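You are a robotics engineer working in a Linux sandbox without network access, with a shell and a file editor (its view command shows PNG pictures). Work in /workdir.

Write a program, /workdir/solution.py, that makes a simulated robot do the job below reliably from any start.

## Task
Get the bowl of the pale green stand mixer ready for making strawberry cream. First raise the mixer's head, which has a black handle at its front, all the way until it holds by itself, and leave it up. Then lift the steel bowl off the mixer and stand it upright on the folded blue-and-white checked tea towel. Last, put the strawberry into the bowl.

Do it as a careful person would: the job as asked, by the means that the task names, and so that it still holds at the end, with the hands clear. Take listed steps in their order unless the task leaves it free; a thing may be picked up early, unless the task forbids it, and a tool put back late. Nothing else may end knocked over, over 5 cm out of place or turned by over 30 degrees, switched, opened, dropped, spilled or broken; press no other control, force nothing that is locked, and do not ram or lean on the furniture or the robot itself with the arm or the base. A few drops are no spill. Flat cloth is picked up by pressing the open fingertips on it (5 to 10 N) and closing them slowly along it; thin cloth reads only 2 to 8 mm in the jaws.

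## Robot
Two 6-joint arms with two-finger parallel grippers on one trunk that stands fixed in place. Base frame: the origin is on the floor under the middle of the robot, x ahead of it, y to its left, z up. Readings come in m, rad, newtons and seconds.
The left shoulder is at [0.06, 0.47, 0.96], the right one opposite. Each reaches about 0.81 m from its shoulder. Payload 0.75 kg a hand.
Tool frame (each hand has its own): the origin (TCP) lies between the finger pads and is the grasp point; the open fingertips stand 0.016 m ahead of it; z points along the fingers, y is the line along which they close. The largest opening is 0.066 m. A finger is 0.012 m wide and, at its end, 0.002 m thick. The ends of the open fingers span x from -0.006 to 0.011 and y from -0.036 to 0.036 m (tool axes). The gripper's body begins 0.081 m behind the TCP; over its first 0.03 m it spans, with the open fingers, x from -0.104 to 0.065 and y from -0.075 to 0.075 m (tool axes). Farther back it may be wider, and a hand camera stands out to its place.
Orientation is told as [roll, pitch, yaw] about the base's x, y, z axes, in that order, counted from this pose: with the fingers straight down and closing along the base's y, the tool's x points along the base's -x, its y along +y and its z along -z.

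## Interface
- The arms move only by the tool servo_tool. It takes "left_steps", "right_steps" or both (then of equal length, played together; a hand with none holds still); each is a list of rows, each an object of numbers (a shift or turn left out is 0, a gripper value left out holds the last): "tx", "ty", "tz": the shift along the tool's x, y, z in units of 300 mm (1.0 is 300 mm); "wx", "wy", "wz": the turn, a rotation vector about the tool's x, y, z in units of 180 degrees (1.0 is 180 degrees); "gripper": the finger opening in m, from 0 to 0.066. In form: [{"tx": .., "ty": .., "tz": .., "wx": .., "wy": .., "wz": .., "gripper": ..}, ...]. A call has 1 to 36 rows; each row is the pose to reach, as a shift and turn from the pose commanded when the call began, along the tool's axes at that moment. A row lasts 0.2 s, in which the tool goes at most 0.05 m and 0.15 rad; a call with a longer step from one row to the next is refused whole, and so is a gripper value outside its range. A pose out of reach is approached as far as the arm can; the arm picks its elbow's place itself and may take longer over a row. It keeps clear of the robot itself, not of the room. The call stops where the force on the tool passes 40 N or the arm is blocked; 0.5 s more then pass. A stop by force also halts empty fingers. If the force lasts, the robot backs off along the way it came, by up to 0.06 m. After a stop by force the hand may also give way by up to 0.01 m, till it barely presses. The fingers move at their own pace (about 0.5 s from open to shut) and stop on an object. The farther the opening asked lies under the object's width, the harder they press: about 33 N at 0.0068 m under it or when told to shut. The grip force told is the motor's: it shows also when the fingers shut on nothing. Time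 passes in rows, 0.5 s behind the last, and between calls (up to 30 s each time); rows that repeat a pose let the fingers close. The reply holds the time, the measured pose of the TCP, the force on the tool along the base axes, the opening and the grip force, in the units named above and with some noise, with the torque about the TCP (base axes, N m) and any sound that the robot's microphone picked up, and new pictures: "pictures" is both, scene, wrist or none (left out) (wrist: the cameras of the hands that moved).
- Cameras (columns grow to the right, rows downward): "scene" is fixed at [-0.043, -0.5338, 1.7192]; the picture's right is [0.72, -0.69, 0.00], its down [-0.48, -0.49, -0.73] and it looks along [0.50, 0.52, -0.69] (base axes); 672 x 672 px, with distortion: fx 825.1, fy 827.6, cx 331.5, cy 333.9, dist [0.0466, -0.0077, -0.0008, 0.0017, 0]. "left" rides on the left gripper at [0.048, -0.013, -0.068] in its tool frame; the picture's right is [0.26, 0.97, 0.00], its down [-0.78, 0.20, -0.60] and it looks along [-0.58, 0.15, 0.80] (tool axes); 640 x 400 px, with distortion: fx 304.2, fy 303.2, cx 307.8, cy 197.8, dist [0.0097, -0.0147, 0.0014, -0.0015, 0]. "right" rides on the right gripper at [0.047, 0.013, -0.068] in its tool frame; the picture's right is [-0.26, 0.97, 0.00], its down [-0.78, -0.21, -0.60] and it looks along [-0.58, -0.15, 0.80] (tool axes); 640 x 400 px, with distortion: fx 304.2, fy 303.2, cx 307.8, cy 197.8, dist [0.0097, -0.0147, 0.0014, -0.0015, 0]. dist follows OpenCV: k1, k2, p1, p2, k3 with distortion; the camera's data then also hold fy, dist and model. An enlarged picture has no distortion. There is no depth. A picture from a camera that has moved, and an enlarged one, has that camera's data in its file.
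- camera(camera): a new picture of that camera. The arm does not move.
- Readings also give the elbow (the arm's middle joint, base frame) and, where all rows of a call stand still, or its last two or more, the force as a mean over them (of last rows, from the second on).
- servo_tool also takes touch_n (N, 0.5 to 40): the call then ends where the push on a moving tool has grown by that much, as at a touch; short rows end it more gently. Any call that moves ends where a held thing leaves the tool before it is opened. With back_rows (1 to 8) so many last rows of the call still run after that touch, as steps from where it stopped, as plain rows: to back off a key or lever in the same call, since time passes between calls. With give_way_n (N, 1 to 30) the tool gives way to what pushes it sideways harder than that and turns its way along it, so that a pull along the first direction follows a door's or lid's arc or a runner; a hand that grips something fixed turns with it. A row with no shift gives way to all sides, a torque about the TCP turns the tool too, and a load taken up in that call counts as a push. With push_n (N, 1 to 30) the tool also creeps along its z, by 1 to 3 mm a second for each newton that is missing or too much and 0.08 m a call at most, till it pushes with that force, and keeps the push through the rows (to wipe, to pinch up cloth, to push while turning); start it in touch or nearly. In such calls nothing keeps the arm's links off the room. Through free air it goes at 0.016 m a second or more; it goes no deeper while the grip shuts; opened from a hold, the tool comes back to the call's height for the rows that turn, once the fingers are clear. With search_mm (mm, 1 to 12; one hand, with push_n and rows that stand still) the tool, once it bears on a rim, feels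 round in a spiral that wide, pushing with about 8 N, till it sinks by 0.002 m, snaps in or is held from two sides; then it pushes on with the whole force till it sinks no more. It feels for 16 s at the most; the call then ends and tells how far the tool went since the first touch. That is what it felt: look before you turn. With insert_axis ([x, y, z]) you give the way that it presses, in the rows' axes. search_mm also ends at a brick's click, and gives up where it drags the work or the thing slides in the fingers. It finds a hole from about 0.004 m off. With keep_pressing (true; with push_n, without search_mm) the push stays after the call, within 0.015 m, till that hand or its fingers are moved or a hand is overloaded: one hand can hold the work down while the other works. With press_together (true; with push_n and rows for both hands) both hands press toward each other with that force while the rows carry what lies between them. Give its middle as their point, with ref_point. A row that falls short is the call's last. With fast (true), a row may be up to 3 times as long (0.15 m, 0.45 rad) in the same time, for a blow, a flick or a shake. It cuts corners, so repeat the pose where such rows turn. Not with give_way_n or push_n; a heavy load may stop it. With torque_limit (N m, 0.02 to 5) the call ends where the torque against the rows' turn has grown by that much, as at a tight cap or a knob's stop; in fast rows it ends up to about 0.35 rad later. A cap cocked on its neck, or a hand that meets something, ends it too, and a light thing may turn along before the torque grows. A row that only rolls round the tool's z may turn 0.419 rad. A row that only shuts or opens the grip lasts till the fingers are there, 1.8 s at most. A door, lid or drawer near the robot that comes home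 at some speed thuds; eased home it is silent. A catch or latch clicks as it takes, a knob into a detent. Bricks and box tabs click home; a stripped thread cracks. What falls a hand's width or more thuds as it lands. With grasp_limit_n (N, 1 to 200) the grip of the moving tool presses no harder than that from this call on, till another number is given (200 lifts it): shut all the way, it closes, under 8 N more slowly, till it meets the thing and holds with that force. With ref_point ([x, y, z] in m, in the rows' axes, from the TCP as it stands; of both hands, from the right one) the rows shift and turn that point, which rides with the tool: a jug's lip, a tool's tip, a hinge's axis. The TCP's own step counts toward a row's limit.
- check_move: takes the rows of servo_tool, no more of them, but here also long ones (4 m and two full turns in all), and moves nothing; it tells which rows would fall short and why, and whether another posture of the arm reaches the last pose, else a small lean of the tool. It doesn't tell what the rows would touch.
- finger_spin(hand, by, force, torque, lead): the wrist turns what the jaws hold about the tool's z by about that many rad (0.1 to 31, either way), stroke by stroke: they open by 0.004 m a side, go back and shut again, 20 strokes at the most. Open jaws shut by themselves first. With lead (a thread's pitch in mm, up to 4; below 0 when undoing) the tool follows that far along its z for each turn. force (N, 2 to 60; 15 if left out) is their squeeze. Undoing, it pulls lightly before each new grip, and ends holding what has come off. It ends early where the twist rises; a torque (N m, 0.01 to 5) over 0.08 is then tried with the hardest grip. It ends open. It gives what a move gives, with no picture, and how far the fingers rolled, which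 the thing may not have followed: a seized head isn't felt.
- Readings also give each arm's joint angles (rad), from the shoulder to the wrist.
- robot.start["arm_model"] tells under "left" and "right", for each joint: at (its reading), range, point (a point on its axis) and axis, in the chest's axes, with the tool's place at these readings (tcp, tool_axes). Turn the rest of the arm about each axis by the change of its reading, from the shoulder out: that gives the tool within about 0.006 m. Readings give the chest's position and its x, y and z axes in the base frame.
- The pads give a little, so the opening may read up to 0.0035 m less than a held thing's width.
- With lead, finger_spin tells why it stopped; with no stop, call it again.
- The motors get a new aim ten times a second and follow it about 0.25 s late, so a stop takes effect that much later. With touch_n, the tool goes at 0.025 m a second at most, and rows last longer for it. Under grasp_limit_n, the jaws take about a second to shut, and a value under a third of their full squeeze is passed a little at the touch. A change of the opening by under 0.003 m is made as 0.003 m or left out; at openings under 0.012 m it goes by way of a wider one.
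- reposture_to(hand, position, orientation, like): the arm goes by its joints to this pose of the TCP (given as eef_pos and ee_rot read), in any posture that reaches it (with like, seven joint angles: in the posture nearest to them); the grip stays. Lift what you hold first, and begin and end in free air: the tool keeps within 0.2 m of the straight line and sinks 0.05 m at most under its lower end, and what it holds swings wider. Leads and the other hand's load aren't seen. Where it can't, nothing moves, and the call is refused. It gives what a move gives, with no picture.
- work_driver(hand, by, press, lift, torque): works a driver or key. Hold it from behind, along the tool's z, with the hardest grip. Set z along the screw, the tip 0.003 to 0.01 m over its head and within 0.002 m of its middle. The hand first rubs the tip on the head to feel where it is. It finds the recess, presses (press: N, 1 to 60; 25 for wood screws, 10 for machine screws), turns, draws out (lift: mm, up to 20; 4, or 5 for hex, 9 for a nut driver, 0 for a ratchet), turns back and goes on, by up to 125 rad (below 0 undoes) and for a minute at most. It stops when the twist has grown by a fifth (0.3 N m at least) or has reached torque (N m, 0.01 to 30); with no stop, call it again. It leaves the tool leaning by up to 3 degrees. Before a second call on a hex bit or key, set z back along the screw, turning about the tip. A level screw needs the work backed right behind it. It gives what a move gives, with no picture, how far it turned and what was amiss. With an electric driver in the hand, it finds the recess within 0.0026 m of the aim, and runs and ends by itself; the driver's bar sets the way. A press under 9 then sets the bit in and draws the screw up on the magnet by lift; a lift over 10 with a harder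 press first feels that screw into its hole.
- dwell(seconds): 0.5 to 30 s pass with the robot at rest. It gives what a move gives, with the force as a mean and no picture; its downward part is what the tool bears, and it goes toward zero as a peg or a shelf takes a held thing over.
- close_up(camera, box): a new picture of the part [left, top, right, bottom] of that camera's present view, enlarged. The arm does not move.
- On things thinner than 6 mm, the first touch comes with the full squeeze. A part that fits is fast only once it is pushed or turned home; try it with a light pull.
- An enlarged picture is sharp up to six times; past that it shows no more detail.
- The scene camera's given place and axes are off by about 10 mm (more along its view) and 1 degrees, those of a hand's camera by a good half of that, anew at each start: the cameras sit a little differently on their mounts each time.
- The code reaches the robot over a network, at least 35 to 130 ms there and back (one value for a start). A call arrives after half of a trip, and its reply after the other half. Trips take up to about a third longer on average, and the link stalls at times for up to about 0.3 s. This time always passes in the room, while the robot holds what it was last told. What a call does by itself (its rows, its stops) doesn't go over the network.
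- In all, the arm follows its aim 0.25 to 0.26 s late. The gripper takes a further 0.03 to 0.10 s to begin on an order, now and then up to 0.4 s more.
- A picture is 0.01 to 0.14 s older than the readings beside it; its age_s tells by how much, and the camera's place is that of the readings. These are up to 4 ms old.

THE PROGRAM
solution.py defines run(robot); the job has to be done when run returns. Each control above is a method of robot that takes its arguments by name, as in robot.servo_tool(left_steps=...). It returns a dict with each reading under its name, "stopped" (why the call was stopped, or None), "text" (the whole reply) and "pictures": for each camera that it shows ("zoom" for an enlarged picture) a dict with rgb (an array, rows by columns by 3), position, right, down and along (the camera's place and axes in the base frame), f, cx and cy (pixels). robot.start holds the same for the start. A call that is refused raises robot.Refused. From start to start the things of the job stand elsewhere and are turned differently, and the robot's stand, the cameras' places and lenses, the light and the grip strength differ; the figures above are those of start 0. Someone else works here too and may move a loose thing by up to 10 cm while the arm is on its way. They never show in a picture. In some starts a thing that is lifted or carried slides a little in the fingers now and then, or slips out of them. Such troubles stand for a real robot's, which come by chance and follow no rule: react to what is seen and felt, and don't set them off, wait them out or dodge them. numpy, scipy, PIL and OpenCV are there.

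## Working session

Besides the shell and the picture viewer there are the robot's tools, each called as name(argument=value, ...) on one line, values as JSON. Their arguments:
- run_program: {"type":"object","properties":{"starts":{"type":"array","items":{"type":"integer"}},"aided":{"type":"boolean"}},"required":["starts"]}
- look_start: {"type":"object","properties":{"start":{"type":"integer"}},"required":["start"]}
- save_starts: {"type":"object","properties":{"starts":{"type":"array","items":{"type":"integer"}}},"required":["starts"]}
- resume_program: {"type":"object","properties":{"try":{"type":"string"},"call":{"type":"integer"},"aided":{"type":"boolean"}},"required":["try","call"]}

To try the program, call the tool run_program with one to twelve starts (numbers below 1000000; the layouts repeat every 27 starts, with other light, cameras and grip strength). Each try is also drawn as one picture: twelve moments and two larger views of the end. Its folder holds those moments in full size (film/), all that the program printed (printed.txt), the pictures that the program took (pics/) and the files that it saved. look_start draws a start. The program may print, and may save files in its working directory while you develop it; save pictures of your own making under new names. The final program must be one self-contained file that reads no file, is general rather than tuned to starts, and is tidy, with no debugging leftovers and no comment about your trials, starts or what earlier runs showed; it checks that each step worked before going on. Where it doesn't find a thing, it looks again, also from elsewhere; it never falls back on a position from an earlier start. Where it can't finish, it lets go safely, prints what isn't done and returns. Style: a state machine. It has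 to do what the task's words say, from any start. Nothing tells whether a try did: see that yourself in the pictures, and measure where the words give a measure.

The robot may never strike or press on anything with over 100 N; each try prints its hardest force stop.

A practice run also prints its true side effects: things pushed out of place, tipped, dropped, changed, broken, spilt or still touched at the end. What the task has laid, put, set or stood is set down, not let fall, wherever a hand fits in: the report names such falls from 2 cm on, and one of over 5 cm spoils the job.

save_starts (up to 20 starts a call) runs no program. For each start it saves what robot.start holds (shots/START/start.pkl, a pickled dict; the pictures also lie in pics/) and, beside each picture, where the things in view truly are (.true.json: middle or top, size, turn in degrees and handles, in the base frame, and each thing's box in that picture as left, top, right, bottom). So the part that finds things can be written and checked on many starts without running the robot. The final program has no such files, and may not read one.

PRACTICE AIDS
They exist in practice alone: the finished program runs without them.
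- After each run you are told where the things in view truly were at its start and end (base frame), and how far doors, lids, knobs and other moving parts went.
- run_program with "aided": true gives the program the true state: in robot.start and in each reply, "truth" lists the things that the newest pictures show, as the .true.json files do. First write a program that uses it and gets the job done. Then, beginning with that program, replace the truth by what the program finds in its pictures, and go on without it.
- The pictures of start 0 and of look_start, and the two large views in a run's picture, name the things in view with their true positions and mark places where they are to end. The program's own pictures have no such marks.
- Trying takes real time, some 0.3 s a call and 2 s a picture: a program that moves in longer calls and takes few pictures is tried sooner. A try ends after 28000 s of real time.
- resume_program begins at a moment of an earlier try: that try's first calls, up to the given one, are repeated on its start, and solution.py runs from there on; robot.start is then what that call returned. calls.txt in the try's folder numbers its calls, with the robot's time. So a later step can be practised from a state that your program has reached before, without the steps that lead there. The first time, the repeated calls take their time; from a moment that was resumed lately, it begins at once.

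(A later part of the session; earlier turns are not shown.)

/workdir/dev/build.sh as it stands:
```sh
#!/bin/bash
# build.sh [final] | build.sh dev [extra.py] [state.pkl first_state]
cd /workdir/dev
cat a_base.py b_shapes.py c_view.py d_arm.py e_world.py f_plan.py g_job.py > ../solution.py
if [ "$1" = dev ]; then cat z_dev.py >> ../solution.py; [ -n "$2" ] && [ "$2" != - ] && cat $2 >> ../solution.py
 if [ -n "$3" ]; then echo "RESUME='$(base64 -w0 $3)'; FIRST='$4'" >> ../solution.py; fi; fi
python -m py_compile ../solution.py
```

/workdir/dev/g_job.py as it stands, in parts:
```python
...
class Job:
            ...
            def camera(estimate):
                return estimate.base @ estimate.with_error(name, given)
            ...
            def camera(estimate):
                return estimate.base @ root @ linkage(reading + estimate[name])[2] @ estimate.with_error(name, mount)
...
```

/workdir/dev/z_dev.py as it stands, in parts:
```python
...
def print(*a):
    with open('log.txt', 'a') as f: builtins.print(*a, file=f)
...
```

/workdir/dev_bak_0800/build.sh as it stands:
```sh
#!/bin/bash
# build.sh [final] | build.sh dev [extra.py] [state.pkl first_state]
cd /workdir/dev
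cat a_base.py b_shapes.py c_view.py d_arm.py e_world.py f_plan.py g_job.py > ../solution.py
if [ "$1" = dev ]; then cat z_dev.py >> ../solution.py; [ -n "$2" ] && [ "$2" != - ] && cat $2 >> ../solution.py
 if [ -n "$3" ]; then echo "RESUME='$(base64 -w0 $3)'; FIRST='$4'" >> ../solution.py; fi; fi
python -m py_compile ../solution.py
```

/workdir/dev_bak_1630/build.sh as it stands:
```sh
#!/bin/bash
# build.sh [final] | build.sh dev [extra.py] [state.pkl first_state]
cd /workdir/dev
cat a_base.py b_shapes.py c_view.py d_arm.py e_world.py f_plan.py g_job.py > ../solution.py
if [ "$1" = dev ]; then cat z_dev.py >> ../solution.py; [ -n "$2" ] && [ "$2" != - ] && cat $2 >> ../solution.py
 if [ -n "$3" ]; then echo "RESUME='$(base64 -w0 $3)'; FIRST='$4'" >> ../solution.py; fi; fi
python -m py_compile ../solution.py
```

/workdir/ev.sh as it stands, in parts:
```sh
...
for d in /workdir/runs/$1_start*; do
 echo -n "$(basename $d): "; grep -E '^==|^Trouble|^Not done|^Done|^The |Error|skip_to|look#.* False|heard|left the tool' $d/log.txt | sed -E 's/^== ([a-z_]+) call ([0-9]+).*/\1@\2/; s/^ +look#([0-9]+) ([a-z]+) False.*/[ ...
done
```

run_program(starts=[200,201,202,203,204,205,206,207,208,209,210,211])

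```text
start 200: the program ran to its end; ended at 447 s after 153 calls; force stops 0; side effects: berry was dropped, not set down; hulled strawberry was let fall 9 cm into its place; picture: runs/056_start200/film.png
truly, at the start (base frame, m): stand mixer head middle [0.708, -0.056, 1.036], turned to -0.0 degrees (shut 0.0, open 50.0); mixer bowl middle [0.663, -0.126, 0.866], turned -45.0 degrees; folded tea towel middle [0.58, 0.127, 0.758], turned -45.0 degrees; hulled strawberry middle [0.421, -0.133, 0.768], turned -112.0 degrees
truly, at the end (base frame, m): stand mixer head middle [0.767, 0.004, 1.111], turned to 49.5 degrees (shut 0.0, open 50.0); mixer bowl middle [0.604, 0.12, 0.842], turned -19.0 degrees; folded tea towel middle [0.58, 0.127, 0.758], turned -45.0 degrees; hulled strawberry middle [0.618, 0.121, 0.789], turned -97.0 degrees
truly, parts that move: stand mixer head turns from 0 (shut) to 50 (open) degrees: -0 at the start, -0 to 49.5 on the way, 49.5 at the end; stand mixer beater turns from 0 (shut) to 180 (open) degrees: 0 at the start, 0 to 0.1 on the way, 0.1 at the end; stand mixer speed dial turns from 0 (shut) to 120 (open) degrees: 0 at the start, 0 to 0 on the way, 0 at the end
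Trouble: the left hand lost its hold.
Done.

start 201: the program ran to its end; ended at 317 s after 110 calls; force stops 0; side effects: none; picture: runs/056_start201/film.png
truly, at the start (base frame, m): stand mixer head middle [0.637, -0.127, 1.036], turned to -0.0 degrees (shut 0.0, open 50.0); mixer bowl middle [0.593, -0.197, 0.866], turned -45.0 degrees; folded tea towel middle [0.509, 0.057, 0.758], turned -45.0 degrees; hulled strawberry middle [0.303, -0.169, 0.768], turned -16.0 degrees
truly, at the end (base frame, m): stand mixer head middle [0.696, -0.068, 1.111], turned to 49.0 degrees (shut 0.0, open 50.0); mixer bowl middle [0.538, 0.059, 0.842], turned -3.0 degrees; folded tea towel middle [0.509, 0.057, 0.758], turned -45.0 degrees; hulled strawberry middle [0.516, 0.079, 0.787], turned 151.0 degrees; stand mixer beater middle [0.576, -0.188, 1.071], turned to 0.0 degrees (shut 0.0, open 180.0)
truly, parts that move: stand mixer head turns from 0 (shut) to 50 (open) degrees: -0 at the start, -0 to 50 on the way, 49 at the end; stand mixer beater turns from 0 (shut) to 180 (open) degrees: 0 at the start, 0 to 0 on the way, 0 at the end; stand mixer speed dial turns from 0 (shut) to 120 (open) degrees: 0 at the start, 0 to 0 on the way, 0 at the end
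Done.

start 202: the program ran to its end; ended at 315 s after 109 calls; force stops 0; side effects: none; picture: runs/056_start202/film.png
truly, at the start (base frame, m): stand mixer head middle [0.637, -0.127, 1.036], turned to -0.0 degrees (shut 0.0, open 50.0); mixer bowl middle [0.593, -0.197, 0.866], turned -45.0 degrees; folded tea towel middle [0.509, 0.057, 0.758], turned -45.0 degrees; hulled strawberry middle [0.37, -0.129, 0.768], turned 38.0 degrees
truly, at the end (base frame, m): stand mixer head middle [0.697, -0.066, 1.112], turned to 49.9 degrees (shut 0.0, open 50.0); mixer bowl middle [0.54, 0.055, 0.842], turned -11.0 degrees; folded tea towel middle [0.509, 0.057, 0.758], turned -45.0 degrees; hulled strawberry middle [0.545, 0.042, 0.791], turned 53.0 degrees; stand mixer beater middle [0.577, -0.187, 1.074], turned to 0.0 degrees (shut 0.0, open 180.0)
truly, parts that move: stand mixer head turns from 0 (shut) to 50 (open) degrees: -0 at the start, -0 to 49.9 on the way, 49.9 at the end; stand mixer beater turns from 0 (shut) to 180 (open) degrees: 0 at the start, 0 to 0 on the way, 0 at the end; stand mixer speed dial turns from 0 (shut) to 120 (open) degrees: 0 at the start, 0 to 0 on the way, 0 at the end
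Done.

start 203: the program ran to its end; ended at 412 s after 124 calls; force stops 0; side effects: none; picture: runs/056_start203/film.png
truly, at the start (base frame, m): stand mixer head middle [0.708, -0.056, 1.036], turned to -0.0 degrees (shut 0.0, open 50.0); mixer bowl middle [0.663, -0.126, 0.866], turned -45.0 degrees; folded tea towel middle [0.58, 0.127, 0.758], turned -45.0 degrees; hulled strawberry middle [0.489, -0.037, 0.768], turned 125.0 degrees
truly, at the end (base frame, m): stand mixer head middle [0.767, 0.004, 1.111], turned to 49.6 degrees (shut 0.0, open 50.0); mixer bowl middle [0.592, 0.116, 0.842], turned -5.0 degrees; folded tea towel middle [0.58, 0.127, 0.758], turned -45.0 degrees; hulled strawberry middle [0.598, 0.102, 0.791], turned 106.0 degrees
truly, parts that move: stand mixer head turns from 0 (shut) to 50 (open) degrees: -0 at the start, -0 to 49.6 on the way, 49.6 at the end; stand mixer beater turns from 0 (shut) to 180 (open) degrees: 0 at the start, 0 to 0.1 on the way, 0.1 at the end; stand mixer speed dial turns from 0 (shut) to 120 (open) degrees: 0 at the start, 0 to 0 on the way, 0 at the end
Done.

start 204: the program ran to its end; ended at 406 s after 122 calls; force stops 0; side effects: none; picture: runs/056_start204/film.png
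truly, at the start (base frame, m): stand mixer head middle [0.708, -0.056, 1.036], turned to -0.0 degrees (shut 0.0, open 50.0); mixer bowl middle [0.663, -0.126, 0.866], turned -45.0 degrees; folded tea towel middle [0.58, 0.127, 0.758], turned -45.0 degrees; hulled strawberry middle [0.486, 0.025, 0.768], turned -37.0 degrees
truly, at the end (base frame, m): stand mixer head middle [0.767, 0.004, 1.111], turned to 49.4 degrees (shut 0.0, open 50.0); mixer bowl middle [0.588, 0.105, 0.842], turned -20.0 degrees; folded tea towel middle [0.58, 0.127, 0.758], turned -45.0 degrees; hulled strawberry middle [0.587, 0.101, 0.791], turned -85.0 degrees
truly, parts that move: stand mixer head turns from 0 (shut) to 50 (open) degrees: -0 at the start, -0 to 49.4 on the way, 49.4 at the end; stand mixer beater turns from 0 (shut) to 180 (open) degrees: 0 at the start, 0 to 0.1 on the way, 0.1 at the end
Done.

start 205: the program ran to its end; ended at 248 s after 102 calls; force stops 0; side effects: none; picture: runs/056_start205/film.png
truly, at the start (base frame, m): stand mixer head middle [0.637, -0.056, 1.036], turned to -0.0 degrees (shut 0.0, open 50.0); mixer bowl middle [0.593, -0.126, 0.866], turned -45.0 degrees; folded tea towel middle [0.509, 0.127, 0.758], turned -45.0 degrees; hulled strawberry middle [0.403, -0.04, 0.768], turned -2.0 degrees
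truly, at the end (base frame, m): stand mixer head middle [0.697, 0.004, 1.111], turned to 49.6 degrees (shut 0.0, open 50.0); mixer bowl middle [0.539, 0.127, 0.842], turned 1.0 degrees; folded tea towel middle [0.509, 0.127, 0.758], turned -45.0 degrees; hulled strawberry middle [0.509, 0.15, 0.787], turned 60.0 degrees
truly, parts that move: stand mixer head turns from 0 (shut) to 50 (open) degrees: -0 at the start, -0 to 50 on the way, 49.6 at the end; stand mixer beater turns from 0 (shut) to 180 (open) degrees: 0 at the start, 0 to 0 on the way, 0 at the end; stand mixer speed dial turns from 0 (shut) to 120 (open) degrees: 0 at the start, 0 to 0 on the way, 0 at the end
Done.

start 206: the program ran to its end; ended at 410 s after 126 calls; force stops 0; side effects: none; picture: runs/056_start206/film.png
truly, at the start (base frame, m): stand mixer head middle [0.708, -0.056, 1.036], turned to -0.0 degrees (shut 0.0, open 50.0); mixer bowl middle [0.663, -0.126, 0.866], turned -45.0 degrees; folded tea towel middle [0.58, 0.127, 0.758], turned -45.0 degrees; hulled strawberry middle [0.422, -0.12, 0.768], turned 143.0 degrees
truly, at the end (base frame, m): stand mixer head middle [0.767, 0.003, 1.111], turned to 49.2 degrees (shut 0.0, open 50.0); mixer bowl middle [0.593, 0.114, 0.842], turned -9.0 degrees; folded tea towel middle [0.58, 0.127, 0.758], turned -45.0 degrees; hulled strawberry middle [0.572, 0.116, 0.787], turned -77.0 degrees
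truly, parts that move: stand mixer head turns from 0 (shut) to 50 (open) degrees: -0 at the start, -0 to 49.2 on the way, 49.2 at the end; stand mixer beater turns from 0 (shut) to 180 (open) degrees: 0 at the start, 0 to 0.1 on the way, 0.1 at the end; stand mixer speed dial turns from 0 (shut) to 120 (open) degrees: 0 at the start, 0 to 0 on the way, 0 at the end
Done.

start 207: the program ran to its end; ended at 281 s after 100 calls; force stops 0; side effects: none; picture: runs/056_start207/film.png
truly, at the start (base frame, m): stand mixer head middle [0.672, -0.091, 1.036], turned to -0.0 degrees (shut 0.0, open 50.0); mixer bowl middle [0.628, -0.161, 0.866], turned -45.0 degrees; folded tea towel middle [0.544, 0.092, 0.758], turned -45.0 degrees; hulled strawberry middle [0.38, -0.095, 0.768], turned -38.0 degrees
truly, at the end (base frame, m): stand mixer head middle [0.732, -0.031, 1.111], turned to 49.8 degrees (shut 0.0, open 50.0); mixer bowl middle [0.565, 0.087, 0.842], turned -15.0 degrees; folded tea towel middle [0.544, 0.092, 0.758], turned -45.0 degrees; hulled strawberry middle [0.545, 0.078, 0.787], turned 5.0 degrees
truly, parts that move: stand mixer head turns from 0 (shut) to 50 (open) degrees: -0 at the start, -0 to 50 on the way, 49.8 at the end; stand mixer beater turns from 0 (shut) to 180 (open) degrees: 0 at the start, 0 to 0 on the way, 0 at the end; stand mixer speed dial turns from 0 (shut) to 120 (open) degrees: 0 at the start, 0 to 0 on the way, 0 at the end
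Done.

start 208: the program ran to its end; ended at 273 s after 114 calls; force stops 0; side effects: none; picture: runs/056_start208/film.png
truly, at the start (base frame, m): stand mixer head middle [0.637, -0.056, 1.036], turned to -0.0 degrees (shut 0.0, open 50.0); mixer bowl middle [0.593, -0.126, 0.866], turned -45.0 degrees; folded tea towel middle [0.509, 0.127, 0.758], turned -45.0 degrees; hulled strawberry middle [0.262, -0.131, 0.768], turned -6.0 degrees
truly, at the end (base frame, m): stand mixer head middle [0.697, 0.004, 1.111], turned to 49.7 degrees (shut 0.0, open 50.0); mixer bowl middle [0.534, 0.125, 0.842], turned 2.0 degrees; folded tea towel middle [0.509, 0.127, 0.758], turned -45.0 degrees; hulled strawberry middle [0.524, 0.098, 0.791], turned 4.0 degrees
truly, parts that move: stand mixer head turns from 0 (shut) to 50 (open) degrees: -0 at the start, -0 to 49.7 on the way, 49.7 at the end; stand mixer beater turns from 0 (shut) to 180 (open) degrees: 0 at the start, 0 to 0 on the way, 0 at the end; stand mixer speed dial turns from 0 (shut) to 120 (open) degrees: 0 at the start, 0 to 0 on the way, 0 at the end
Trouble: the strawberry is not where it was.
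Done.

start 209: the program ran to its end; ended at 457 s after 157 calls; force stops 8, the hardest at 40 N; side effects: none; picture: runs/056_start209/film.png
truly, at the start (base frame, m): stand mixer head middle [0.708, -0.056, 1.036], turned to -0.0 degrees (shut 0.0, open 50.0); mixer bowl middle [0.663, -0.126, 0.866], turned -45.0 degrees; folded tea towel middle [0.58, 0.127, 0.758], turned -45.0 degrees; hulled strawberry middle [0.385, -0.163, 0.768], turned -78.0 degrees
truly, at the end (base frame, m): stand mixer head middle [0.767, 0.003, 1.111], turned to 49.3 degrees (shut 0.0, open 50.0); mixer bowl middle [0.602, 0.132, 0.842], turned -16.0 degrees; folded tea towel middle [0.58, 0.127, 0.758], turned -45.0 degrees; hulled strawberry middle [0.603, 0.128, 0.791], turned -49.0 degrees
truly, parts that move: stand mixer head turns from 0 (shut) to 50 (open) degrees: -0 at the start, -0 to 49.3 on the way, 49.3 at the end; stand mixer beater turns from 0 (shut) to 180 (open) degrees: 0 at the start, 0 to 0.1 on the way, 0.1 at the end; stand mixer speed dial turns from 0 (shut) to 120 (open) degrees: 0 at the start, 0 to 0 on the way, 0 at the end
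Done.

start 210: the program ran to its end; ended at 241 s after 98 calls; force stops 0; side effects: none; picture: runs/056_start210/film.png
truly, at the start (base frame, m): stand mixer head middle [0.637, -0.056, 1.036], turned to -0.0 degrees (shut 0.0, open 50.0); mixer bowl middle [0.593, -0.126, 0.866], turned -45.0 degrees; folded tea towel middle [0.509, 0.127, 0.758], turned -45.0 degrees; hulled strawberry middle [0.422, -0.005, 0.768], turned 36.0 degrees
truly, at the end (base frame, m): stand mixer head middle [0.697, 0.004, 1.112], turned to 49.9 degrees (shut 0.0, open 50.0); mixer bowl middle [0.534, 0.119, 0.842], turned -14.0 degrees; folded tea towel middle [0.509, 0.127, 0.758], turned -45.0 degrees; hulled strawberry middle [0.543, 0.118, 0.791], turned 28.0 degrees
truly, parts that move: stand mixer head turns from 0 (shut) to 50 (open) degrees: -0 at the start, -0 to 50 on the way, 49.9 at the end; stand mixer beater turns from 0 (shut) to 180 (open) degrees: 0 at the start, 0 to 0 on the way, 0 at the end
Done.

start 211: the program ran to its end; ended at 394 s after 120 calls; force stops 0; side effects: hulled strawberry was let fall 2 cm into its place; picture: runs/056_start211/film.png
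truly, at the start (base frame, m): stand mixer head middle [0.708, -0.056, 1.036], turned to -0.0 degrees (shut 0.0, open 50.0); mixer bowl middle [0.663, -0.126, 0.866], turned -45.0 degrees; folded tea towel middle [0.58, 0.127, 0.758], turned -45.0 degrees; hulled strawberry middle [0.363, -0.097, 0.768], turned 25.0 degrees
truly, at the end (base frame, m): stand mixer head middle [0.767, 0.003, 1.111], turned to 49.1 degrees (shut 0.0, open 50.0); mixer bowl middle [0.587, 0.112, 0.842], turned -19.0 degrees; folded tea towel middle [0.58, 0.127, 0.758], turned -45.0 degrees; hulled strawberry middle [0.548, 0.113, 0.787], turned -57.0 degrees
truly, parts that move: stand mixer head turns from 0 (shut) to 50 (open) degrees: -0 at the start, -0 to 49.1 on the way, 49.1 at the end; stand mixer beater turns from 0 (shut) to 180 (open) degrees: 0 at the start, 0 to 0.1 on the way, 0.1 at the end; stand mixer speed dial turns from 0 (shut) to 120 (open) degrees: 0 at the start, 0 to 0 on the way, 0 at the end
Done.
```

```bash
cd /workdir/runs/056_start200 && ls . pics | head -80 && tail -n 50 calls.txt | cut -c1-220
```

```text
.:
calls.txt
film
film.png
pics
printed.txt
solution.py

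pics:
000_left.json
000_left.png
000_right.json
000_right.png
000_scene.json
000_scene.png
003_right.json
003_right.png
006_right.json
006_right.png
008_right.json
008_right.png
069_scene.json
069_scene.png
070_scene.json
070_scene.png
071_scene.json
071_scene.png
074_right.json
074_right.png
088_scene.json
088_scene.png
108_scene.json
108_scene.png
109_scene.json
109_scene.png
117_left.json
117_left.png
119_left.json
119_left.png
121_left.json
121_left.png
130_scene.json
130_scene.png
147_scene.json
147_scene.png
148_scene.json
148_scene.png
149_scene.json
149_scene.png
151_left.json
151_left.png
152_left.json
152_left.png
154_left.json
154_left.png
167_left.json
167_left.png
174_scene.json
174_scene.png
175_scene.json
175_scene.png
176_scene.json
176_scene.png
180_scene.json
180_scene.png
182_left.json
182_left.png
184_scene.json
184_scene.png
185_scene.json
185_scene.png
104 315.1 s servo_tool
105 315.9 s servo_tool
106 316.7 s servo_tool
107 317.4 s servo_tool
108 318.2 s servo_tool
109 319.0 s servo_tool
110 319.8 s servo_tool
111 320.5 s servo_tool
112 321.3 s servo_tool
113 322.1 s servo_tool
114 323.1 s servo_tool
115 324.4 s servo_tool
116 327.8 s servo_tool
117 329.2 s servo_tool
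118 329.2 s camera
119 330.2 s camera
120 330.8 s camera
121 344.9 s servo_tool
122 345.0 s camera
123 345.1 s camera
124 346.7 s servo_tool
125 346.8 s camera
126 354.6 s servo_tool
127 362.4 s servo_tool
128 363.3 s servo_tool
129 364.9 s servo_tool
130 369.9 s servo_tool
131 377.7 s servo_tool
132 385.4 s servo_tool
133 386.4 s servo_tool
134 394.4 s servo_tool
135 396.0 s servo_tool
136 396.1 s camera
137 402.0 s servo_tool
138 403.4 s servo_tool
139 411.2 s servo_tool
140 412.8 s servo_tool
141 414.2 s servo_tool
142 414.2 s camera
143 415.2 s camera
144 415.9 s camera
145 423.9 s servo_tool
146 431.7 s servo_tool
147 435.9 s servo_tool
148 435.9 s camera
149 440.8 s servo_tool
150 440.9 s camera
151 445.6 s servo_tool
152 445.7 s camera
153 446.6 s camera
```

View /workdir/runs/056_start200/film.png

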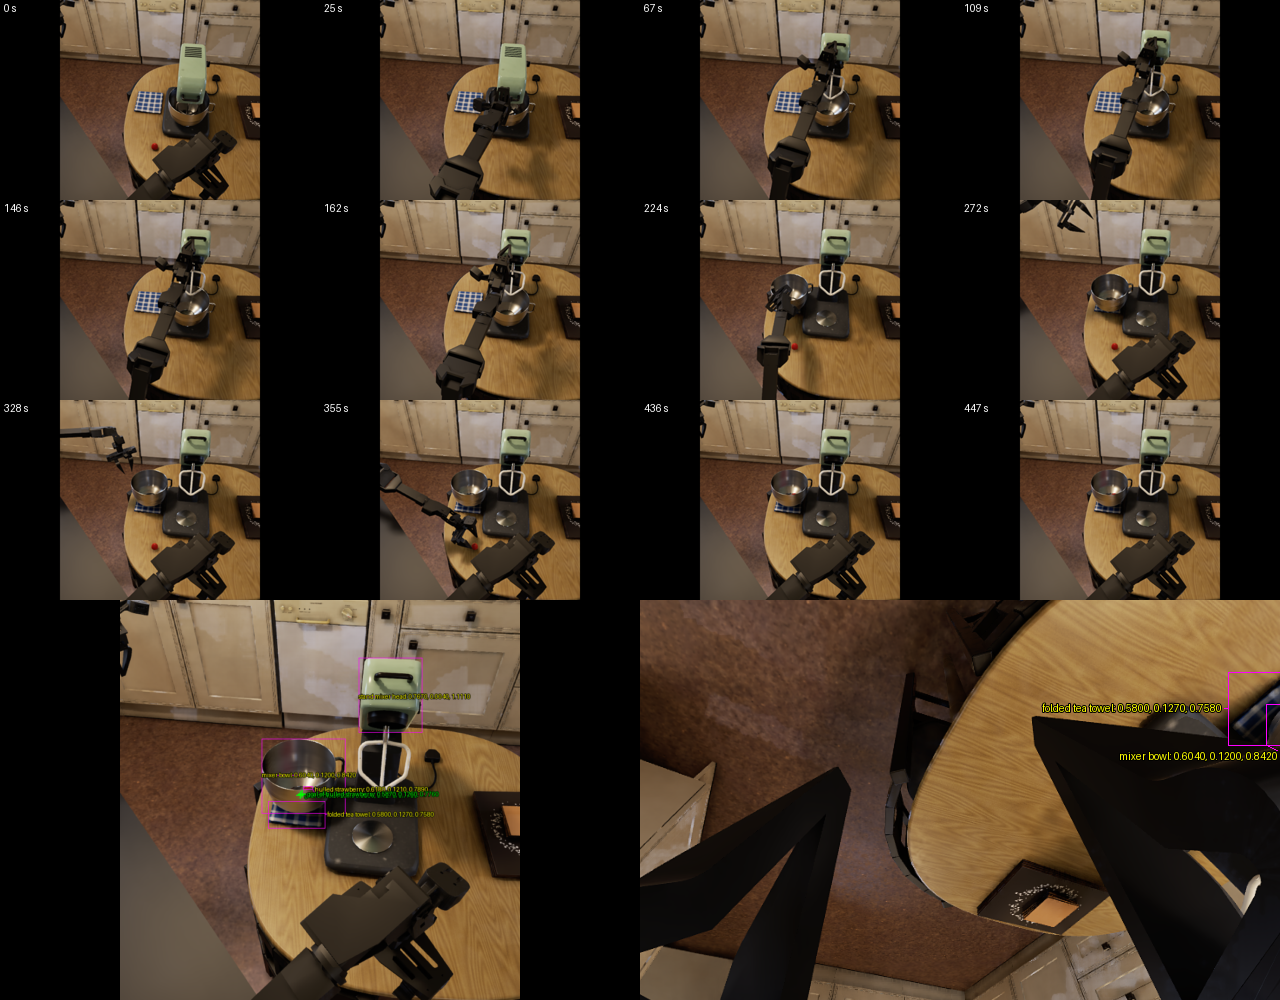

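```bash
cd /workdir/runs/056_start200/pics && python - <<'E'
import cv2,numpy as np
ims=[cv2.imread(f) for f in ('152_left.png','154_left.png','167_left.png','182_left.png')]
im=np.vstack([np.hstack(ims[:2]),np.hstack(ims[2:])])
cv2.imwrite('/tmp/v200.png',(255*(im/255.)**.75).astype(np.uint8))
E
cat 167_left.json | head -40 | tr -d '\n ' | cut -c1-600
```

```text
{"position":[0.5151,0.1582,0.9898],"right":[0.4301,0.9018,-0.0427],"down":[0.4349,-0.1654,0.8852],"along":[0.7911,-0.3993,-0.4633],"f":304.2,"cx":307.8,"cy":197.8,"fy":303.2,"dist":[0.0097,-0.0147,0.0014,-0.0015,0],"model":"radial","age_s":0.041}
```

View /tmp/v200.png

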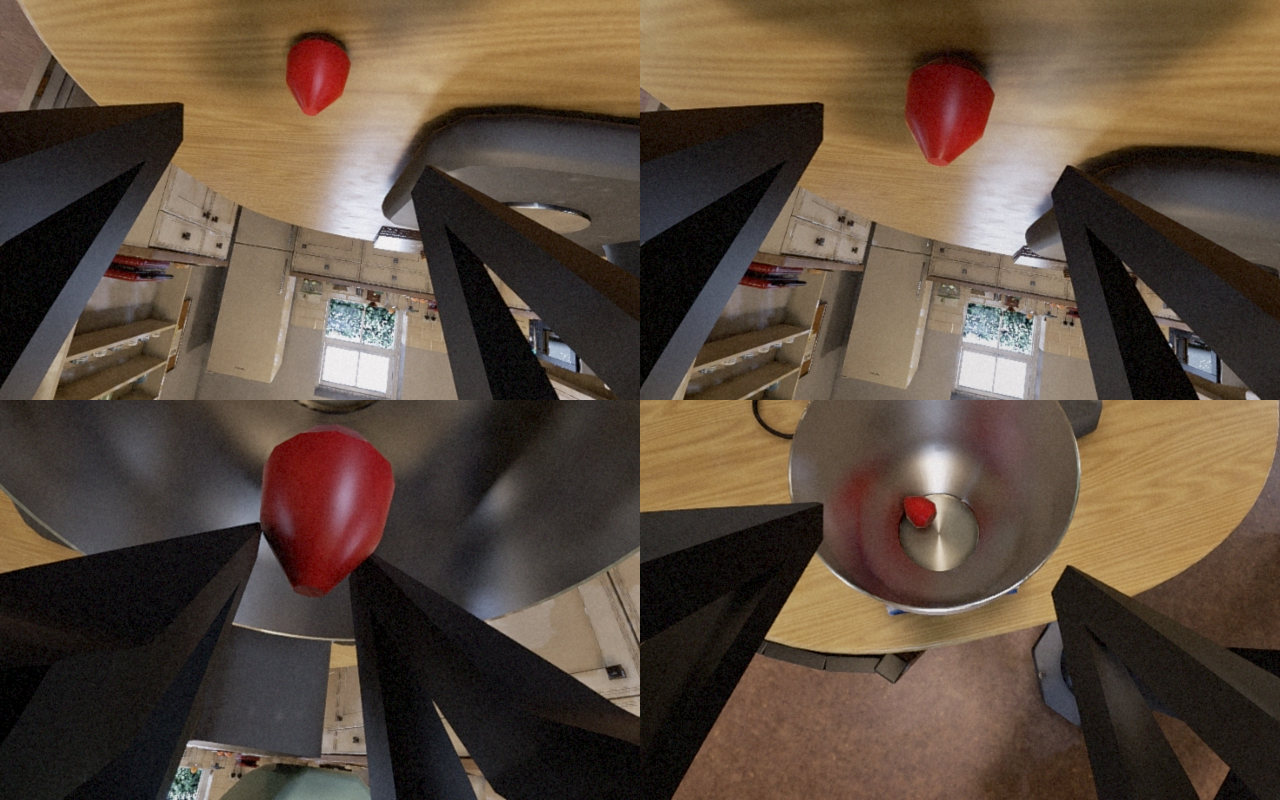

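```bash
cd /workdir/runs && cat > /workdir/held.py <<'E'
import cv2,numpy as np,glob,sys
ims=[]
for d in sorted(sum([glob.glob(f'/workdir/runs/{r}_start*') for r in sys.argv[1:]],[])):
    best=None
    for f in sorted(glob.glob(d+'/pics/*_left.png')):
        im=cv2.imread(f).astype(float); b,g,r=cv2.split(im)
        a=(np.log((r+15)/(np.maximum(g,b)+15))>0.75).sum()
        if best is None or a>best[0]: best=(a,f,im)
    im=(255*(best[2]/255.)**.75).astype(np.uint8)[:,120:520]
    im=cv2.resize(im,None,fx=.8,fy=.8); cv2.putText(im,d.split('/')[-1]+' '+best[1][-12:-9],(4,310),0,.6,(0,255,255),2); ims.append(im)
while len(ims)%4: ims.append(ims[0]*0)
cv2.imwrite('/tmp/held.png',np.vstack([np.hstack(ims[i:i+4]) for i in range(0,len(ims),4)]))
E
python /workdir/held.py 056
```

```text
(no output)
```

View /tmp/held.png

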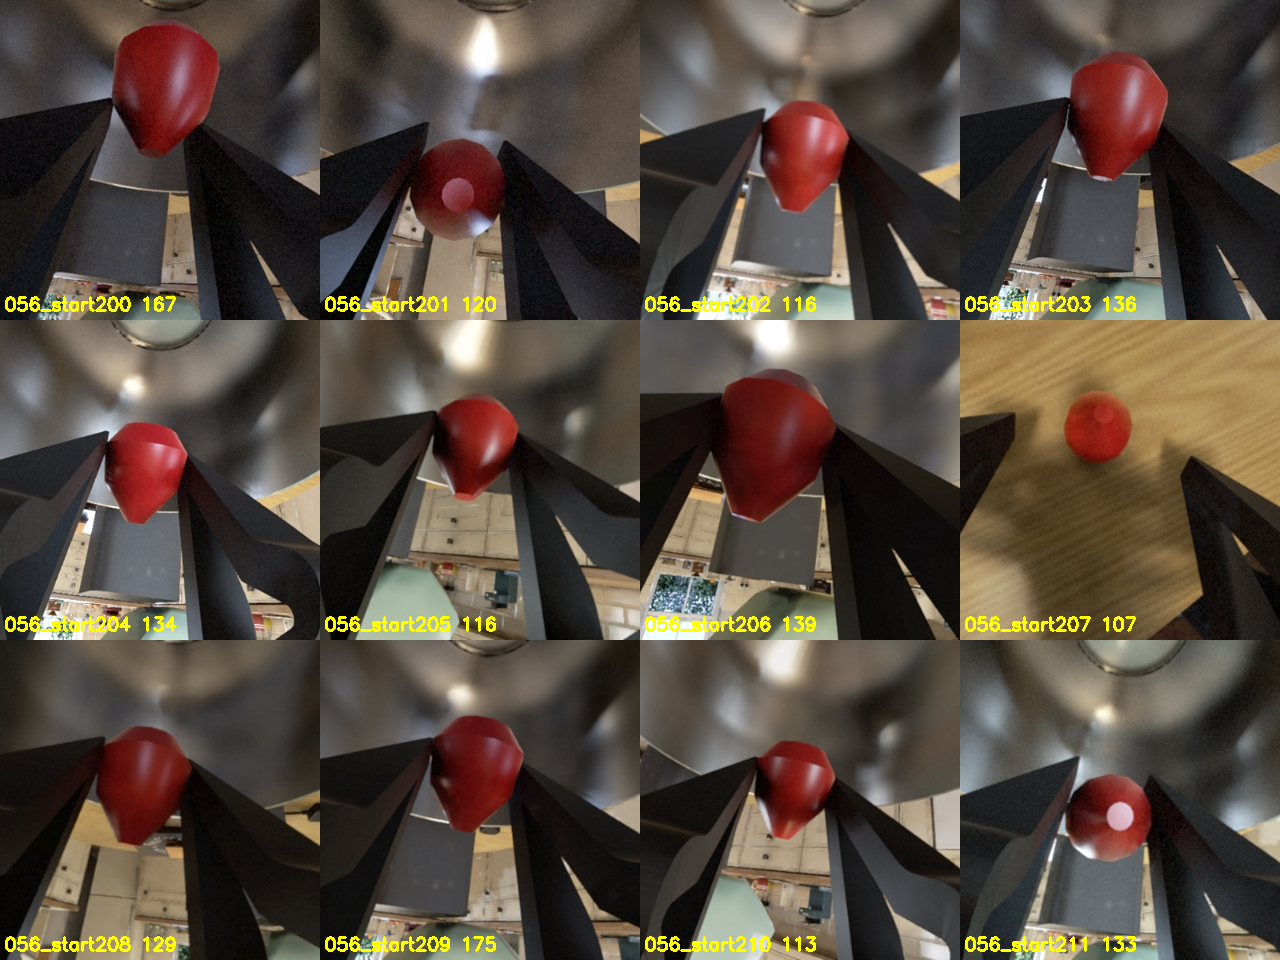

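```bash
cd /workdir/dev && ./build.sh dev && cd ../runs && for d in 053_start* 054_start*; do echo -n "$d: "; awk '/^== grasp_berry/{on=1} /^== release_berry|^== recover/{on=0} on && /rows=/{match($0,/w=[0-9.]+/); w=substr($0,RSTART+2,RLENGTH-2); if (w<0.06) printf "%s ", w*1000} /^\* berry_grip/{printf "[tilt %s] ", $5}' $d/log.txt | cut -c1-170; echo; done | grep -v '^$'
```

```text
053_start75: [tilt 40] [tilt 40] 31.9 31.9 31.9 31.9 31.9 
053_start76: [tilt 40] [tilt 40] 29.8 29.8 28.6 28.6 28.6 28.6 
053_start78: [tilt 15] 30.8 30.8 30.8 30.8 30.8 [tilt 40] [tilt 40] 29.3 29.3 29.3 29.3 29.3 29.3 29.3 
053_start80: [tilt 30] [tilt 40] [tilt 40] 30.4 30.4 30.4 30.4 30.4 30.4 
053_start81: [tilt 40] 29.3 29.3 29.3 29.3 29.3 29.3 
053_start85: [tilt 40] [tilt 40] 30.1 30.1 30.1 30.1 30.1 
053_start88: [tilt 40] [tilt 40] [tilt 40] [tilt 30] [tilt 40] [tilt 40] [tilt 30] 
053_start91: [tilt 0] 31.7 30.7 30.7 30.7 30.7 [tilt 40] [tilt 40] 29.9 30.4 30.4 30.4 30.4 30.4 
053_start92: [tilt 40] 30.7 30.7 30.7 30.7 30.7 30.7 30.7 
053_start93: [tilt 40] [tilt 40] 27.5 27.5 27.5 27.5 27.5 27.5 27.5 27.5 27.5 
053_start95: [tilt 50] 31.3 31.7 31.3 31.3 31.3 31.3 31.3 31.3 31.3 31.3 
053_start96: [tilt 50] 31.3 31.3 31.3 31.3 31.3 31.3 31.3 
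054_start100: [tilt 50] [tilt 50] 31.5 31.5 31.5 50.4 0 [tilt 15] 32.5 32.5 32.5 32.5 32.5 
054_start109: [tilt 40] [tilt 40] 30.8 30.8 49.8 0 [tilt 30] 30.9 30.9 30.9 30.9 30.9 
054_start77: [tilt 30] [tilt 30] 30.6 30.6 30.6 49.7 0 [tilt 30] 28.9 28.9 28.9 28.9 28.9 
054_start79: [tilt 40] [tilt 40] 31 31 29.1 29.1 49.9 0 [tilt 40] 33.2 31.9 31.9 31.9 31.9 
054_start86: [tilt 0] 31.3 30.7 30.7 30.7 30.7 [tilt 30] 31 31 49.9 0 [tilt 30] 31.3 31.3 31.3 31.3 31.3 
054_start88: [tilt 40] 31.6 31.6 49.6 0 [tilt 15] 31.6 31.6 31.6 31.6 31.6 
054_start89: [tilt 40] [tilt 40] 29.6 29.6 29.6 50.3 0 [tilt 40] 31.2 31.2 31.2 31.2 31.2 
054_start90: [tilt 30] [tilt 30] [tilt 50] 30.5 30.5 49.7 0 [tilt 15] 31.1 31.1 30 30 30 
054_start94: [tilt 40] [tilt 40] 30.8 30.8 30.8 49.8 0 [tilt 40] 29.7 29.7 29.7 29.7 29.7 28.6 28.6 28.6 28.6 
054_start97: [tilt 30] [tilt 30] 30.8 30.8 30.8 49.7 0 [tilt 40] 32.9 32.4 32.4 31.3 31.3 
054_start98: [tilt 40] 30.7 30.7 30.7 30.7 49.8 0 [tilt 40] 27.4 27.4 27.4 27.4 27.4 27.4 27.4 27.4 27.4 27.4 
054_start99: [tilt 40] [tilt 40] [tilt 50] 31.6 31.6 31.6 50.4 0 [tilt 40] 33.8 33.8 32.2 32.2 32.2 31.8 31.8 
```

run_program(starts=[200,211], aided=true)

```text
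start 200: the program ran to its end; ended at 486 s after 155 calls; force stops 0; side effects: none; picture: runs/057_start200/film.png
truly, at the start (base frame, m): stand mixer head middle [0.708, -0.056, 1.036], turned to -0.0 degrees (shut 0.0, open 50.0); mixer bowl middle [0.663, -0.126, 0.866], turned -45.0 degrees; folded tea towel middle [0.58, 0.127, 0.758], turned -45.0 degrees; hulled strawberry middle [0.421, -0.133, 0.768], turned -112.0 degrees
truly, at the end (base frame, m): stand mixer head middle [0.767, 0.004, 1.111], turned to 49.3 degrees (shut 0.0, open 50.0); mixer bowl middle [0.594, 0.111, 0.842], turned -26.0 degrees; folded tea towel middle [0.58, 0.127, 0.758], turned -45.0 degrees; hulled strawberry middle [0.596, 0.107, 0.791], turned -68.0 degrees
truly, parts that move: stand mixer head turns from 0 (shut) to 50 (open) degrees: -0 at the start, -0 to 49.3 on the way, 49.3 at the end; stand mixer beater turns from 0 (shut) to 180 (open) degrees: 0 at the start, 0 to 0.1 on the way, 0.1 at the end; stand mixer speed dial turns from 0 (shut) to 120 (open) degrees: 0 at the start, 0 to 0 on the way, 0 at the end

start 211: the program ran to its end; ended at 430 s after 129 calls; force stops 0; side effects: none; picture: runs/057_start211/film.png
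truly, at the start (base frame, m): stand mixer head middle [0.708, -0.056, 1.036], turned to -0.0 degrees (shut 0.0, open 50.0); mixer bowl middle [0.663, -0.126, 0.866], turned -45.0 degrees; folded tea towel middle [0.58, 0.127, 0.758], turned -45.0 degrees; hulled strawberry middle [0.363, -0.097, 0.768], turned 25.0 degrees
truly, at the end (base frame, m): stand mixer head middle [0.767, 0.003, 1.111], turned to 49.3 degrees (shut 0.0, open 50.0); mixer bowl middle [0.592, 0.114, 0.842], turned -18.0 degrees; folded tea towel middle [0.58, 0.127, 0.758], turned -45.0 degrees; hulled strawberry middle [0.592, 0.11, 0.791], turned 66.0 degrees
truly, parts that move: stand mixer head turns from 0 (shut) to 50 (open) degrees: -0 at the start, -0 to 49.3 on the way, 49.3 at the end; stand mixer beater turns from 0 (shut) to 180 (open) degrees: 0 at the start, 0 to 0.1 on the way, 0.1 at the end; stand mixer speed dial turns from 0 (shut) to 120 (open) degrees: 0 at the start, 0 to 0 on the way, 0 at the end
```

```bash
cd /workdir/runs && for s in 200 211; do echo "--- $s"; awk '/^== grasp_berry/{on=1} /^== check_berry/{on=0} on' 057_start$s/log.txt | sed -E 's/ mixer err.*//; s/ q \[.*//' | cut -c1-175; done; python /workdir/held.py 057
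```

```text
--- 200
== grasp_berry call 121 cpu 21 head 49.3 bowl [  93 -216 -140] tilt 0 yaw 19 foot 0.767 towel [  86 -220 -224] strawberry [ 382 -148 -214]
* berry_grip left tilt 40 goal [  84 -184 -173] 24 [-1.   0.7  1.4 -0.   0.4  0. ] [-0.6  0.7  1.  -0.   1.1  0. ]
   #122 t=358 l rows=17 F=[-0.8, -0.1, 4.7] w=0.0656 g=0.0 p [ 369 -214 -137]
  look#123 left False head:0/0 handle:0/0 foot:5/17 rim:0/0 shift [0. 0. 0.] [0. 0. 0.] |z| 0.2
* follow [ 381 -150 -215] shift [0 0 1]
   #125 t=360 l rows=6 F=[-13.2, 21.5, 3.6] w=0.0656 g=0.1 p [ 372 -178 -174]
* follow [ 382 -149 -215] shift [0 0 0]
   #127 t=368 l rows=36 F=[-2.6, 4.4, -8.6] w=0.0656 g=0.0 p [ 381 -154 -177]
   #128 t=376 l rows=36 F=[-6.9, 11.5, 6.5] w=0.0656 g=0.2 p [ 383 -150 -214]
   #129 t=377 l rows=5 F=[5.2, -10.7, -7.4] w=0.0656 g=0.0 p [ 381 -147 -206]
   #130 t=379 l rows=5 F=[4.4, -7.5, 4.0] w=0.0656 g=0.1 p [ 380 -149 -214]
   #131 t=380 l rows=3 F=[-5.4, 10.3, 5.6] w=0.0656 g=0.0 p [ 380 -149 -214]
   #132 t=385 l rows=9 F=[5.6, -11.6, 4.7] w=0.0311 g=4.4 p [ 383 -150 -215]
== carry_berry call 132 cpu 28 head 49.3 bowl [  93 -216 -140] tilt 0 yaw 19 foot 0.767 towel [  86 -220 -224] strawberry [ 383 -148 -214]
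   #133 t=393 l rows=36 F=[10.4, -18.5, -1.5] w=0.0311 g=3.9 p [ 379 -157 -159]
   #134 t=401 l rows=36 F=[13.5, -23.4, -3.7] w=0.0311 g=4.8 p [ 371 -189 -115]
   #135 t=402 l rows=4 F=[11.1, -21.5, -3.2] w=0.0311 g=4.2 p [ 364 -212  -88]
   #136 t=410 l rows=36 F=[4.1, -1.9, 6.0] w=0.0308 g=4.6 p [ 138 -209  -16]
   #137 t=413 l rows=13 F=[-4.8, 2.7, 1.8] w=0.0308 g=3.8 p [  93 -225  -35]
  look#138 left False head:6/13 handle:0/0 foot:1/6 rim:10/16 shift [0. 0. 0.] [0. 0. 0.] |z| 0.6
  look#139 scene True head:155/167 handle:37/40 foot:17/29 shift [0.2 0.  0.2] [ 0. -0. -0.] |z| 0.2
* fit_bowl mid [  93 -216 -141] foot [  94 -216 -216] tilt 0.3
   #140 t=421 l rows=36 F=[4.6, -3.2, 6.4] w=0.0308 g=4.4 p [  85 -185 -117]
   #141 t=424 l rows=11 F=[6.3, -4.9, 4.7] w=0.0308 g=3.9 p [  83 -182 -123]
   #142 t=426 l rows=6 F=[7.1, -3.9, 5.9] w=0.0308 g=4.4 p [  84 -184 -173]
== release_berry call 142 cpu 28 head 49.3 bowl [  93 -216 -140] tilt 0 yaw 19 foot 0.767 towel [  86 -220 -224] strawberry [  81 -181 -177]
* let go head 49.3 bowl [  93 -216 -140] tilt 0 yaw 19 foot 0.767 towel [  86 -220 -224] strawberry [  81 -181 -177]
   #143 t=427 l rows=3 F=[2.0, -1.9, 3.4] w=0.0459 g=0.0 p [  84 -186 -178]
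   #144 t=435 l rows=36 F=[3.8, -2.7, -7.3] w=0.0459 g=0.1 p [  91 -201  -85]
   #145 t=443 l rows=36 F=[-1.6, 0.6, -6.9] w=0.0459 g=0.1 p [  91 -211  -69]
   #146 t=448 l rows=23 F=[5.8, -4.0, 6.6] w=0.0459 g=0.0 p [  94 -222  -39]
   #147 t=450 l rows=3 F=[6.9, -5.2, 5.9] w=0.0659 g=0.2 p [  94 -223  -42]
--- 211
== grasp_berry call 84 cpu 16 head 49.2 bowl [  95 -219 -140] tilt 0 yaw 27 foot 0.767 towel [  86 -220 -224] strawberry [ 397 -215 -214]
* berry_grip left tilt 40 goal [  90 -185 -173] 24 [-1.1  0.6  1.6  0.2  0.2 -0.2] [-0.6  0.7  0.9 -0.   1.1  0. ]
   #85 t=245 r rows=19 F=[8.1, 0.6, 0.7] w=0.066 g=0.0 p [706   3 177]
   #86 t=253 l rows=36 F=[-9.8, 4.2, -5.7] w=0.066 g=0.0 p [  57 -334  250]
   #87 t=261 l rows=36 F=[8.6, -4.3, 2.1] w=0.066 g=0.1 p [ 103 -268  278]
   #88 t=269 l rows=36 F=[-9.8, 9.6, -12.4] w=0.066 g=0.1 p [ 156 -208  285]
   #89 t=274 l rows=24 F=[-0.1, 0.2, -7.9] w=0.066 g=0.1 p [ 191 -188  303]
  look#90 left True head:92/131 handle:24/40 foot:6/12 rim:22/32 shift [-2.7  6.9 -8.3] [-2.3  0.1 -1.6] |z| 1.9
   #91 t=280 l rows=23 F=[4.1, -4.4, 5.4] w=0.066 g=0.0 p [ 124 -258  142]
  look#92 left True head:0/0 handle:0/0 foot:4/9 rim:78/83 shift [ 3.5 -2.1  0.5] [ 0. -1. -1.] |z| 1.5
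* berry_grip left tilt 40 goal [  90 -185 -173] 24 [-1.   0.6  1.6 -0.6  0.3 -2.3] [-0.6  0.7  1.  -0.   1.1  0. ]
   #93 t=293 l rows=20 F=[3.4, -2.3, 6.0] w=0.066 g=0.0 p [ 370 -269 -131]
  look#94 left False head:0/0 handle:0/0 foot:0/1 rim:0/0 shift [0. 0. 0.] [0. 0. 0.] |z| 0.1
* follow [ 405 -214 -215] shift [0 0 0]
Trouble: the strawberry is not where it was.
== recover call 95 cpu 33 head 49.2 bowl [  95 -219 -140] tilt 0 yaw 27 foot 0.767 towel [  86 -220 -224] strawberry [ 443 -178 -214]
== check_head call 95 cpu 33 head 49.2 bowl [  95 -219 -140] tilt 0 yaw 27 foot 0.767 towel [  86 -220 -224] strawberry [ 443 -178 -214]
  look#96 scene True rim:79/90 foot:12/38 shift [-0.   0.4 -0.2] [-0. -0.  0.] |z| 0.2
* find_head 48.9
== check_bowl call 96 cpu 34 head 49.2 bowl [  95 -219 -140] tilt 0 yaw 27 foot 0.767 towel [  86 -220 -224] strawberry [ 448 -173 -214]
  look#97 scene True head:130/158 handle:38/40 foot:12/38 shift [-0.1  0.  -0.4] [-0.  0. -0.] |z| 0.3
* fit_bowl mid [  98 -217 -141] foot [  98 -218 -216] tilt 0.3
* find_towel None
== grasp_berry call 98 cpu 35 head 49.2 bowl [  95 -219 -140] tilt 0 yaw 27 foot 0.767 towel [  86 -220 -224] strawberry [ 460 -163 -214]
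* berry_grip left tilt 50 goal [  90 -185 -173] 24 [-1.1  0.7  1.5 -1.2  0.2  1.3] [-0.6  0.7  1.  -0.   1.1  0. ]
   #99 t=310 l rows=31 F=[-5.6, 9.0, 9.0] w=0.066 g=0.0 p [ 427 -229 -145]
  look#100 left False head:0/0 handle:0/0 foot:3/15 rim:0/0 shift [0. 0. 0.] [0. 0. 0.] |z| 0.3
* follow [ 464 -163 -215] shift [0 1 2]
   #102 t=312 l rows=6 F=[-9.3, 13.4, 7.9] w=0.066 g=0.0 p [ 447 -194 -182]
* follow [ 465 -160 -215] shift [0 0 2]
   #104 t=320 l rows=36 F=[1.9, -3.5, 4.0] w=0.066 g=0.1 p [ 458 -170 -204]
   #105 t=327 l rows=32 F=[-3.1, 7.6, 9.2] w=0.066 g=0.1 p [ 461 -161 -212]
   #106 t=328 l rows=5 F=[4.1, -6.2, -8.1] w=0.066 g=0.1 p [ 465 -160 -207]
   #107 t=330 l rows=5 F=[3.3, -4.0, 4.3] w=0.066 g=0.0 p [ 465 -160 -211]
   #108 t=334 l rows=9 F=[-8.4, 13.1, 6.5] w=0.031 g=5.8 p [ 466 -161 -212]
== carry_berry call 108 cpu 43 head 49.3 bowl [  95 -219 -140] tilt 0 yaw 27 foot 0.767 towel [  86 -220 -224] strawberry [ 460 -163 -214]
   #109 t=342 l rows=36 F=[0.5, -1.5, -7.7] w=0.031 g=4.9 p [ 464 -160 -154]
   #110 t=349 l rows=31 F=[10.3, -16.5, -7.5] w=0.031 g=5.5 p [ 427 -227 -101]
   #111 t=357 l rows=36 F=[1.1, -0.2, -8.5] w=0.031 g=5.6 p [ 124 -208  -14]
   #112 t=360 l rows=12 F=[5.4, -4.4, -6.8] w=0.031 g=4.9 p [ 101 -225  -24]
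  look#113 left True head:20/30 handle:0/0 foot:7/11 rim:27/27 shift [-2.3 -0.8 -2.1] [-0.6 -0.4  0.3] |z| 1.3
   #114 t=368 l rows=36 F=[2.6, -2.8, 5.0] w=0.031 g=5.3 p [  91 -186 -126]
   #115 t=369 l rows=1 F=[2.3, -1.7, 5.8] w=0.031 g=5.4 p [  91 -186 -126]
   #116 t=371 l rows=6 F=[3.8, -2.2, 4.4] w=0.031 g=4.8 p [  88 -185 -173]
== release_berry call 116 cpu 44 head 49.3 bowl [  95 -219 -140] tilt 0 yaw 27 foot 0.767 towel [  86 -220 -224] strawberry [  86 -187 -172]
* let go head 49.3 bowl [  95 -219 -140] tilt 0 yaw 27 foot 0.767 towel [  86 -220 -224] strawberry [  86 -187 -172]
   #117 t=372 l rows=3 F=[3.6, -4.3, 5.1] w=0.0459 g=0.0 p [  87 -185 -175]
   #118 t=380 l rows=36 F=[5.5, -3.6, -7.1] w=0.0459 g=0.0 p [  92 -203  -82]
   #119 t=388 l rows=36 F=[15.4, -10.5, -0.3] w=0.0459 g=0.1 p [  92 -216  -62]
   #120 t=393 l rows=22 F=[3.4, -2.1, 6.5] w=0.0459 g=0.0 p [  95 -224  -35]
   #121 t=394 l rows=3 F=[-3.5, 2.9, 2.6] w=0.066 g=0.1 p [  94 -224  -36]
```

View /tmp/held.png

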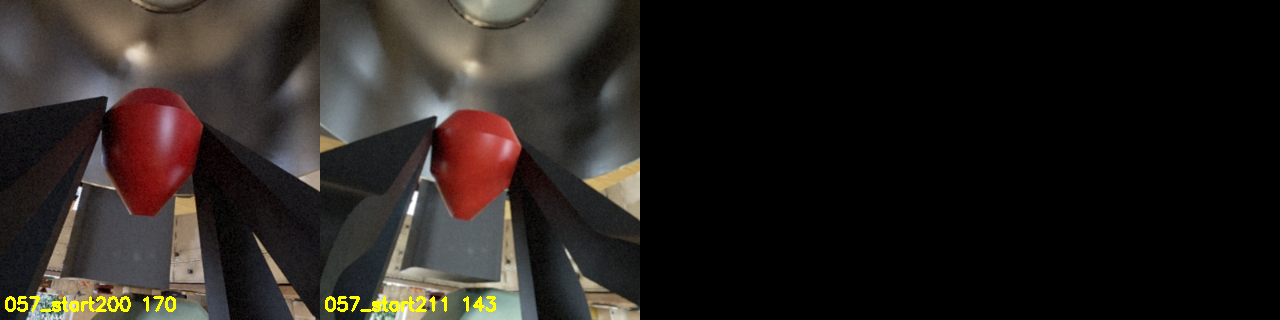

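```bash
cd /workdir && cat > solution.py <<'E'
import numpy as np
def run(robot):
    r = robot.camera(camera="left")
    print(r["t"], r["left_eef_pos"], r["left_ee_rot"], r["left_width"], r["left_grasp_force"])
    p = r["pictures"]["left"]
    print([(t["name"], t["centre"]) for t in r.get("truth") or [] if "berry" in t["name"]])
E
```

```text
(no output)
```

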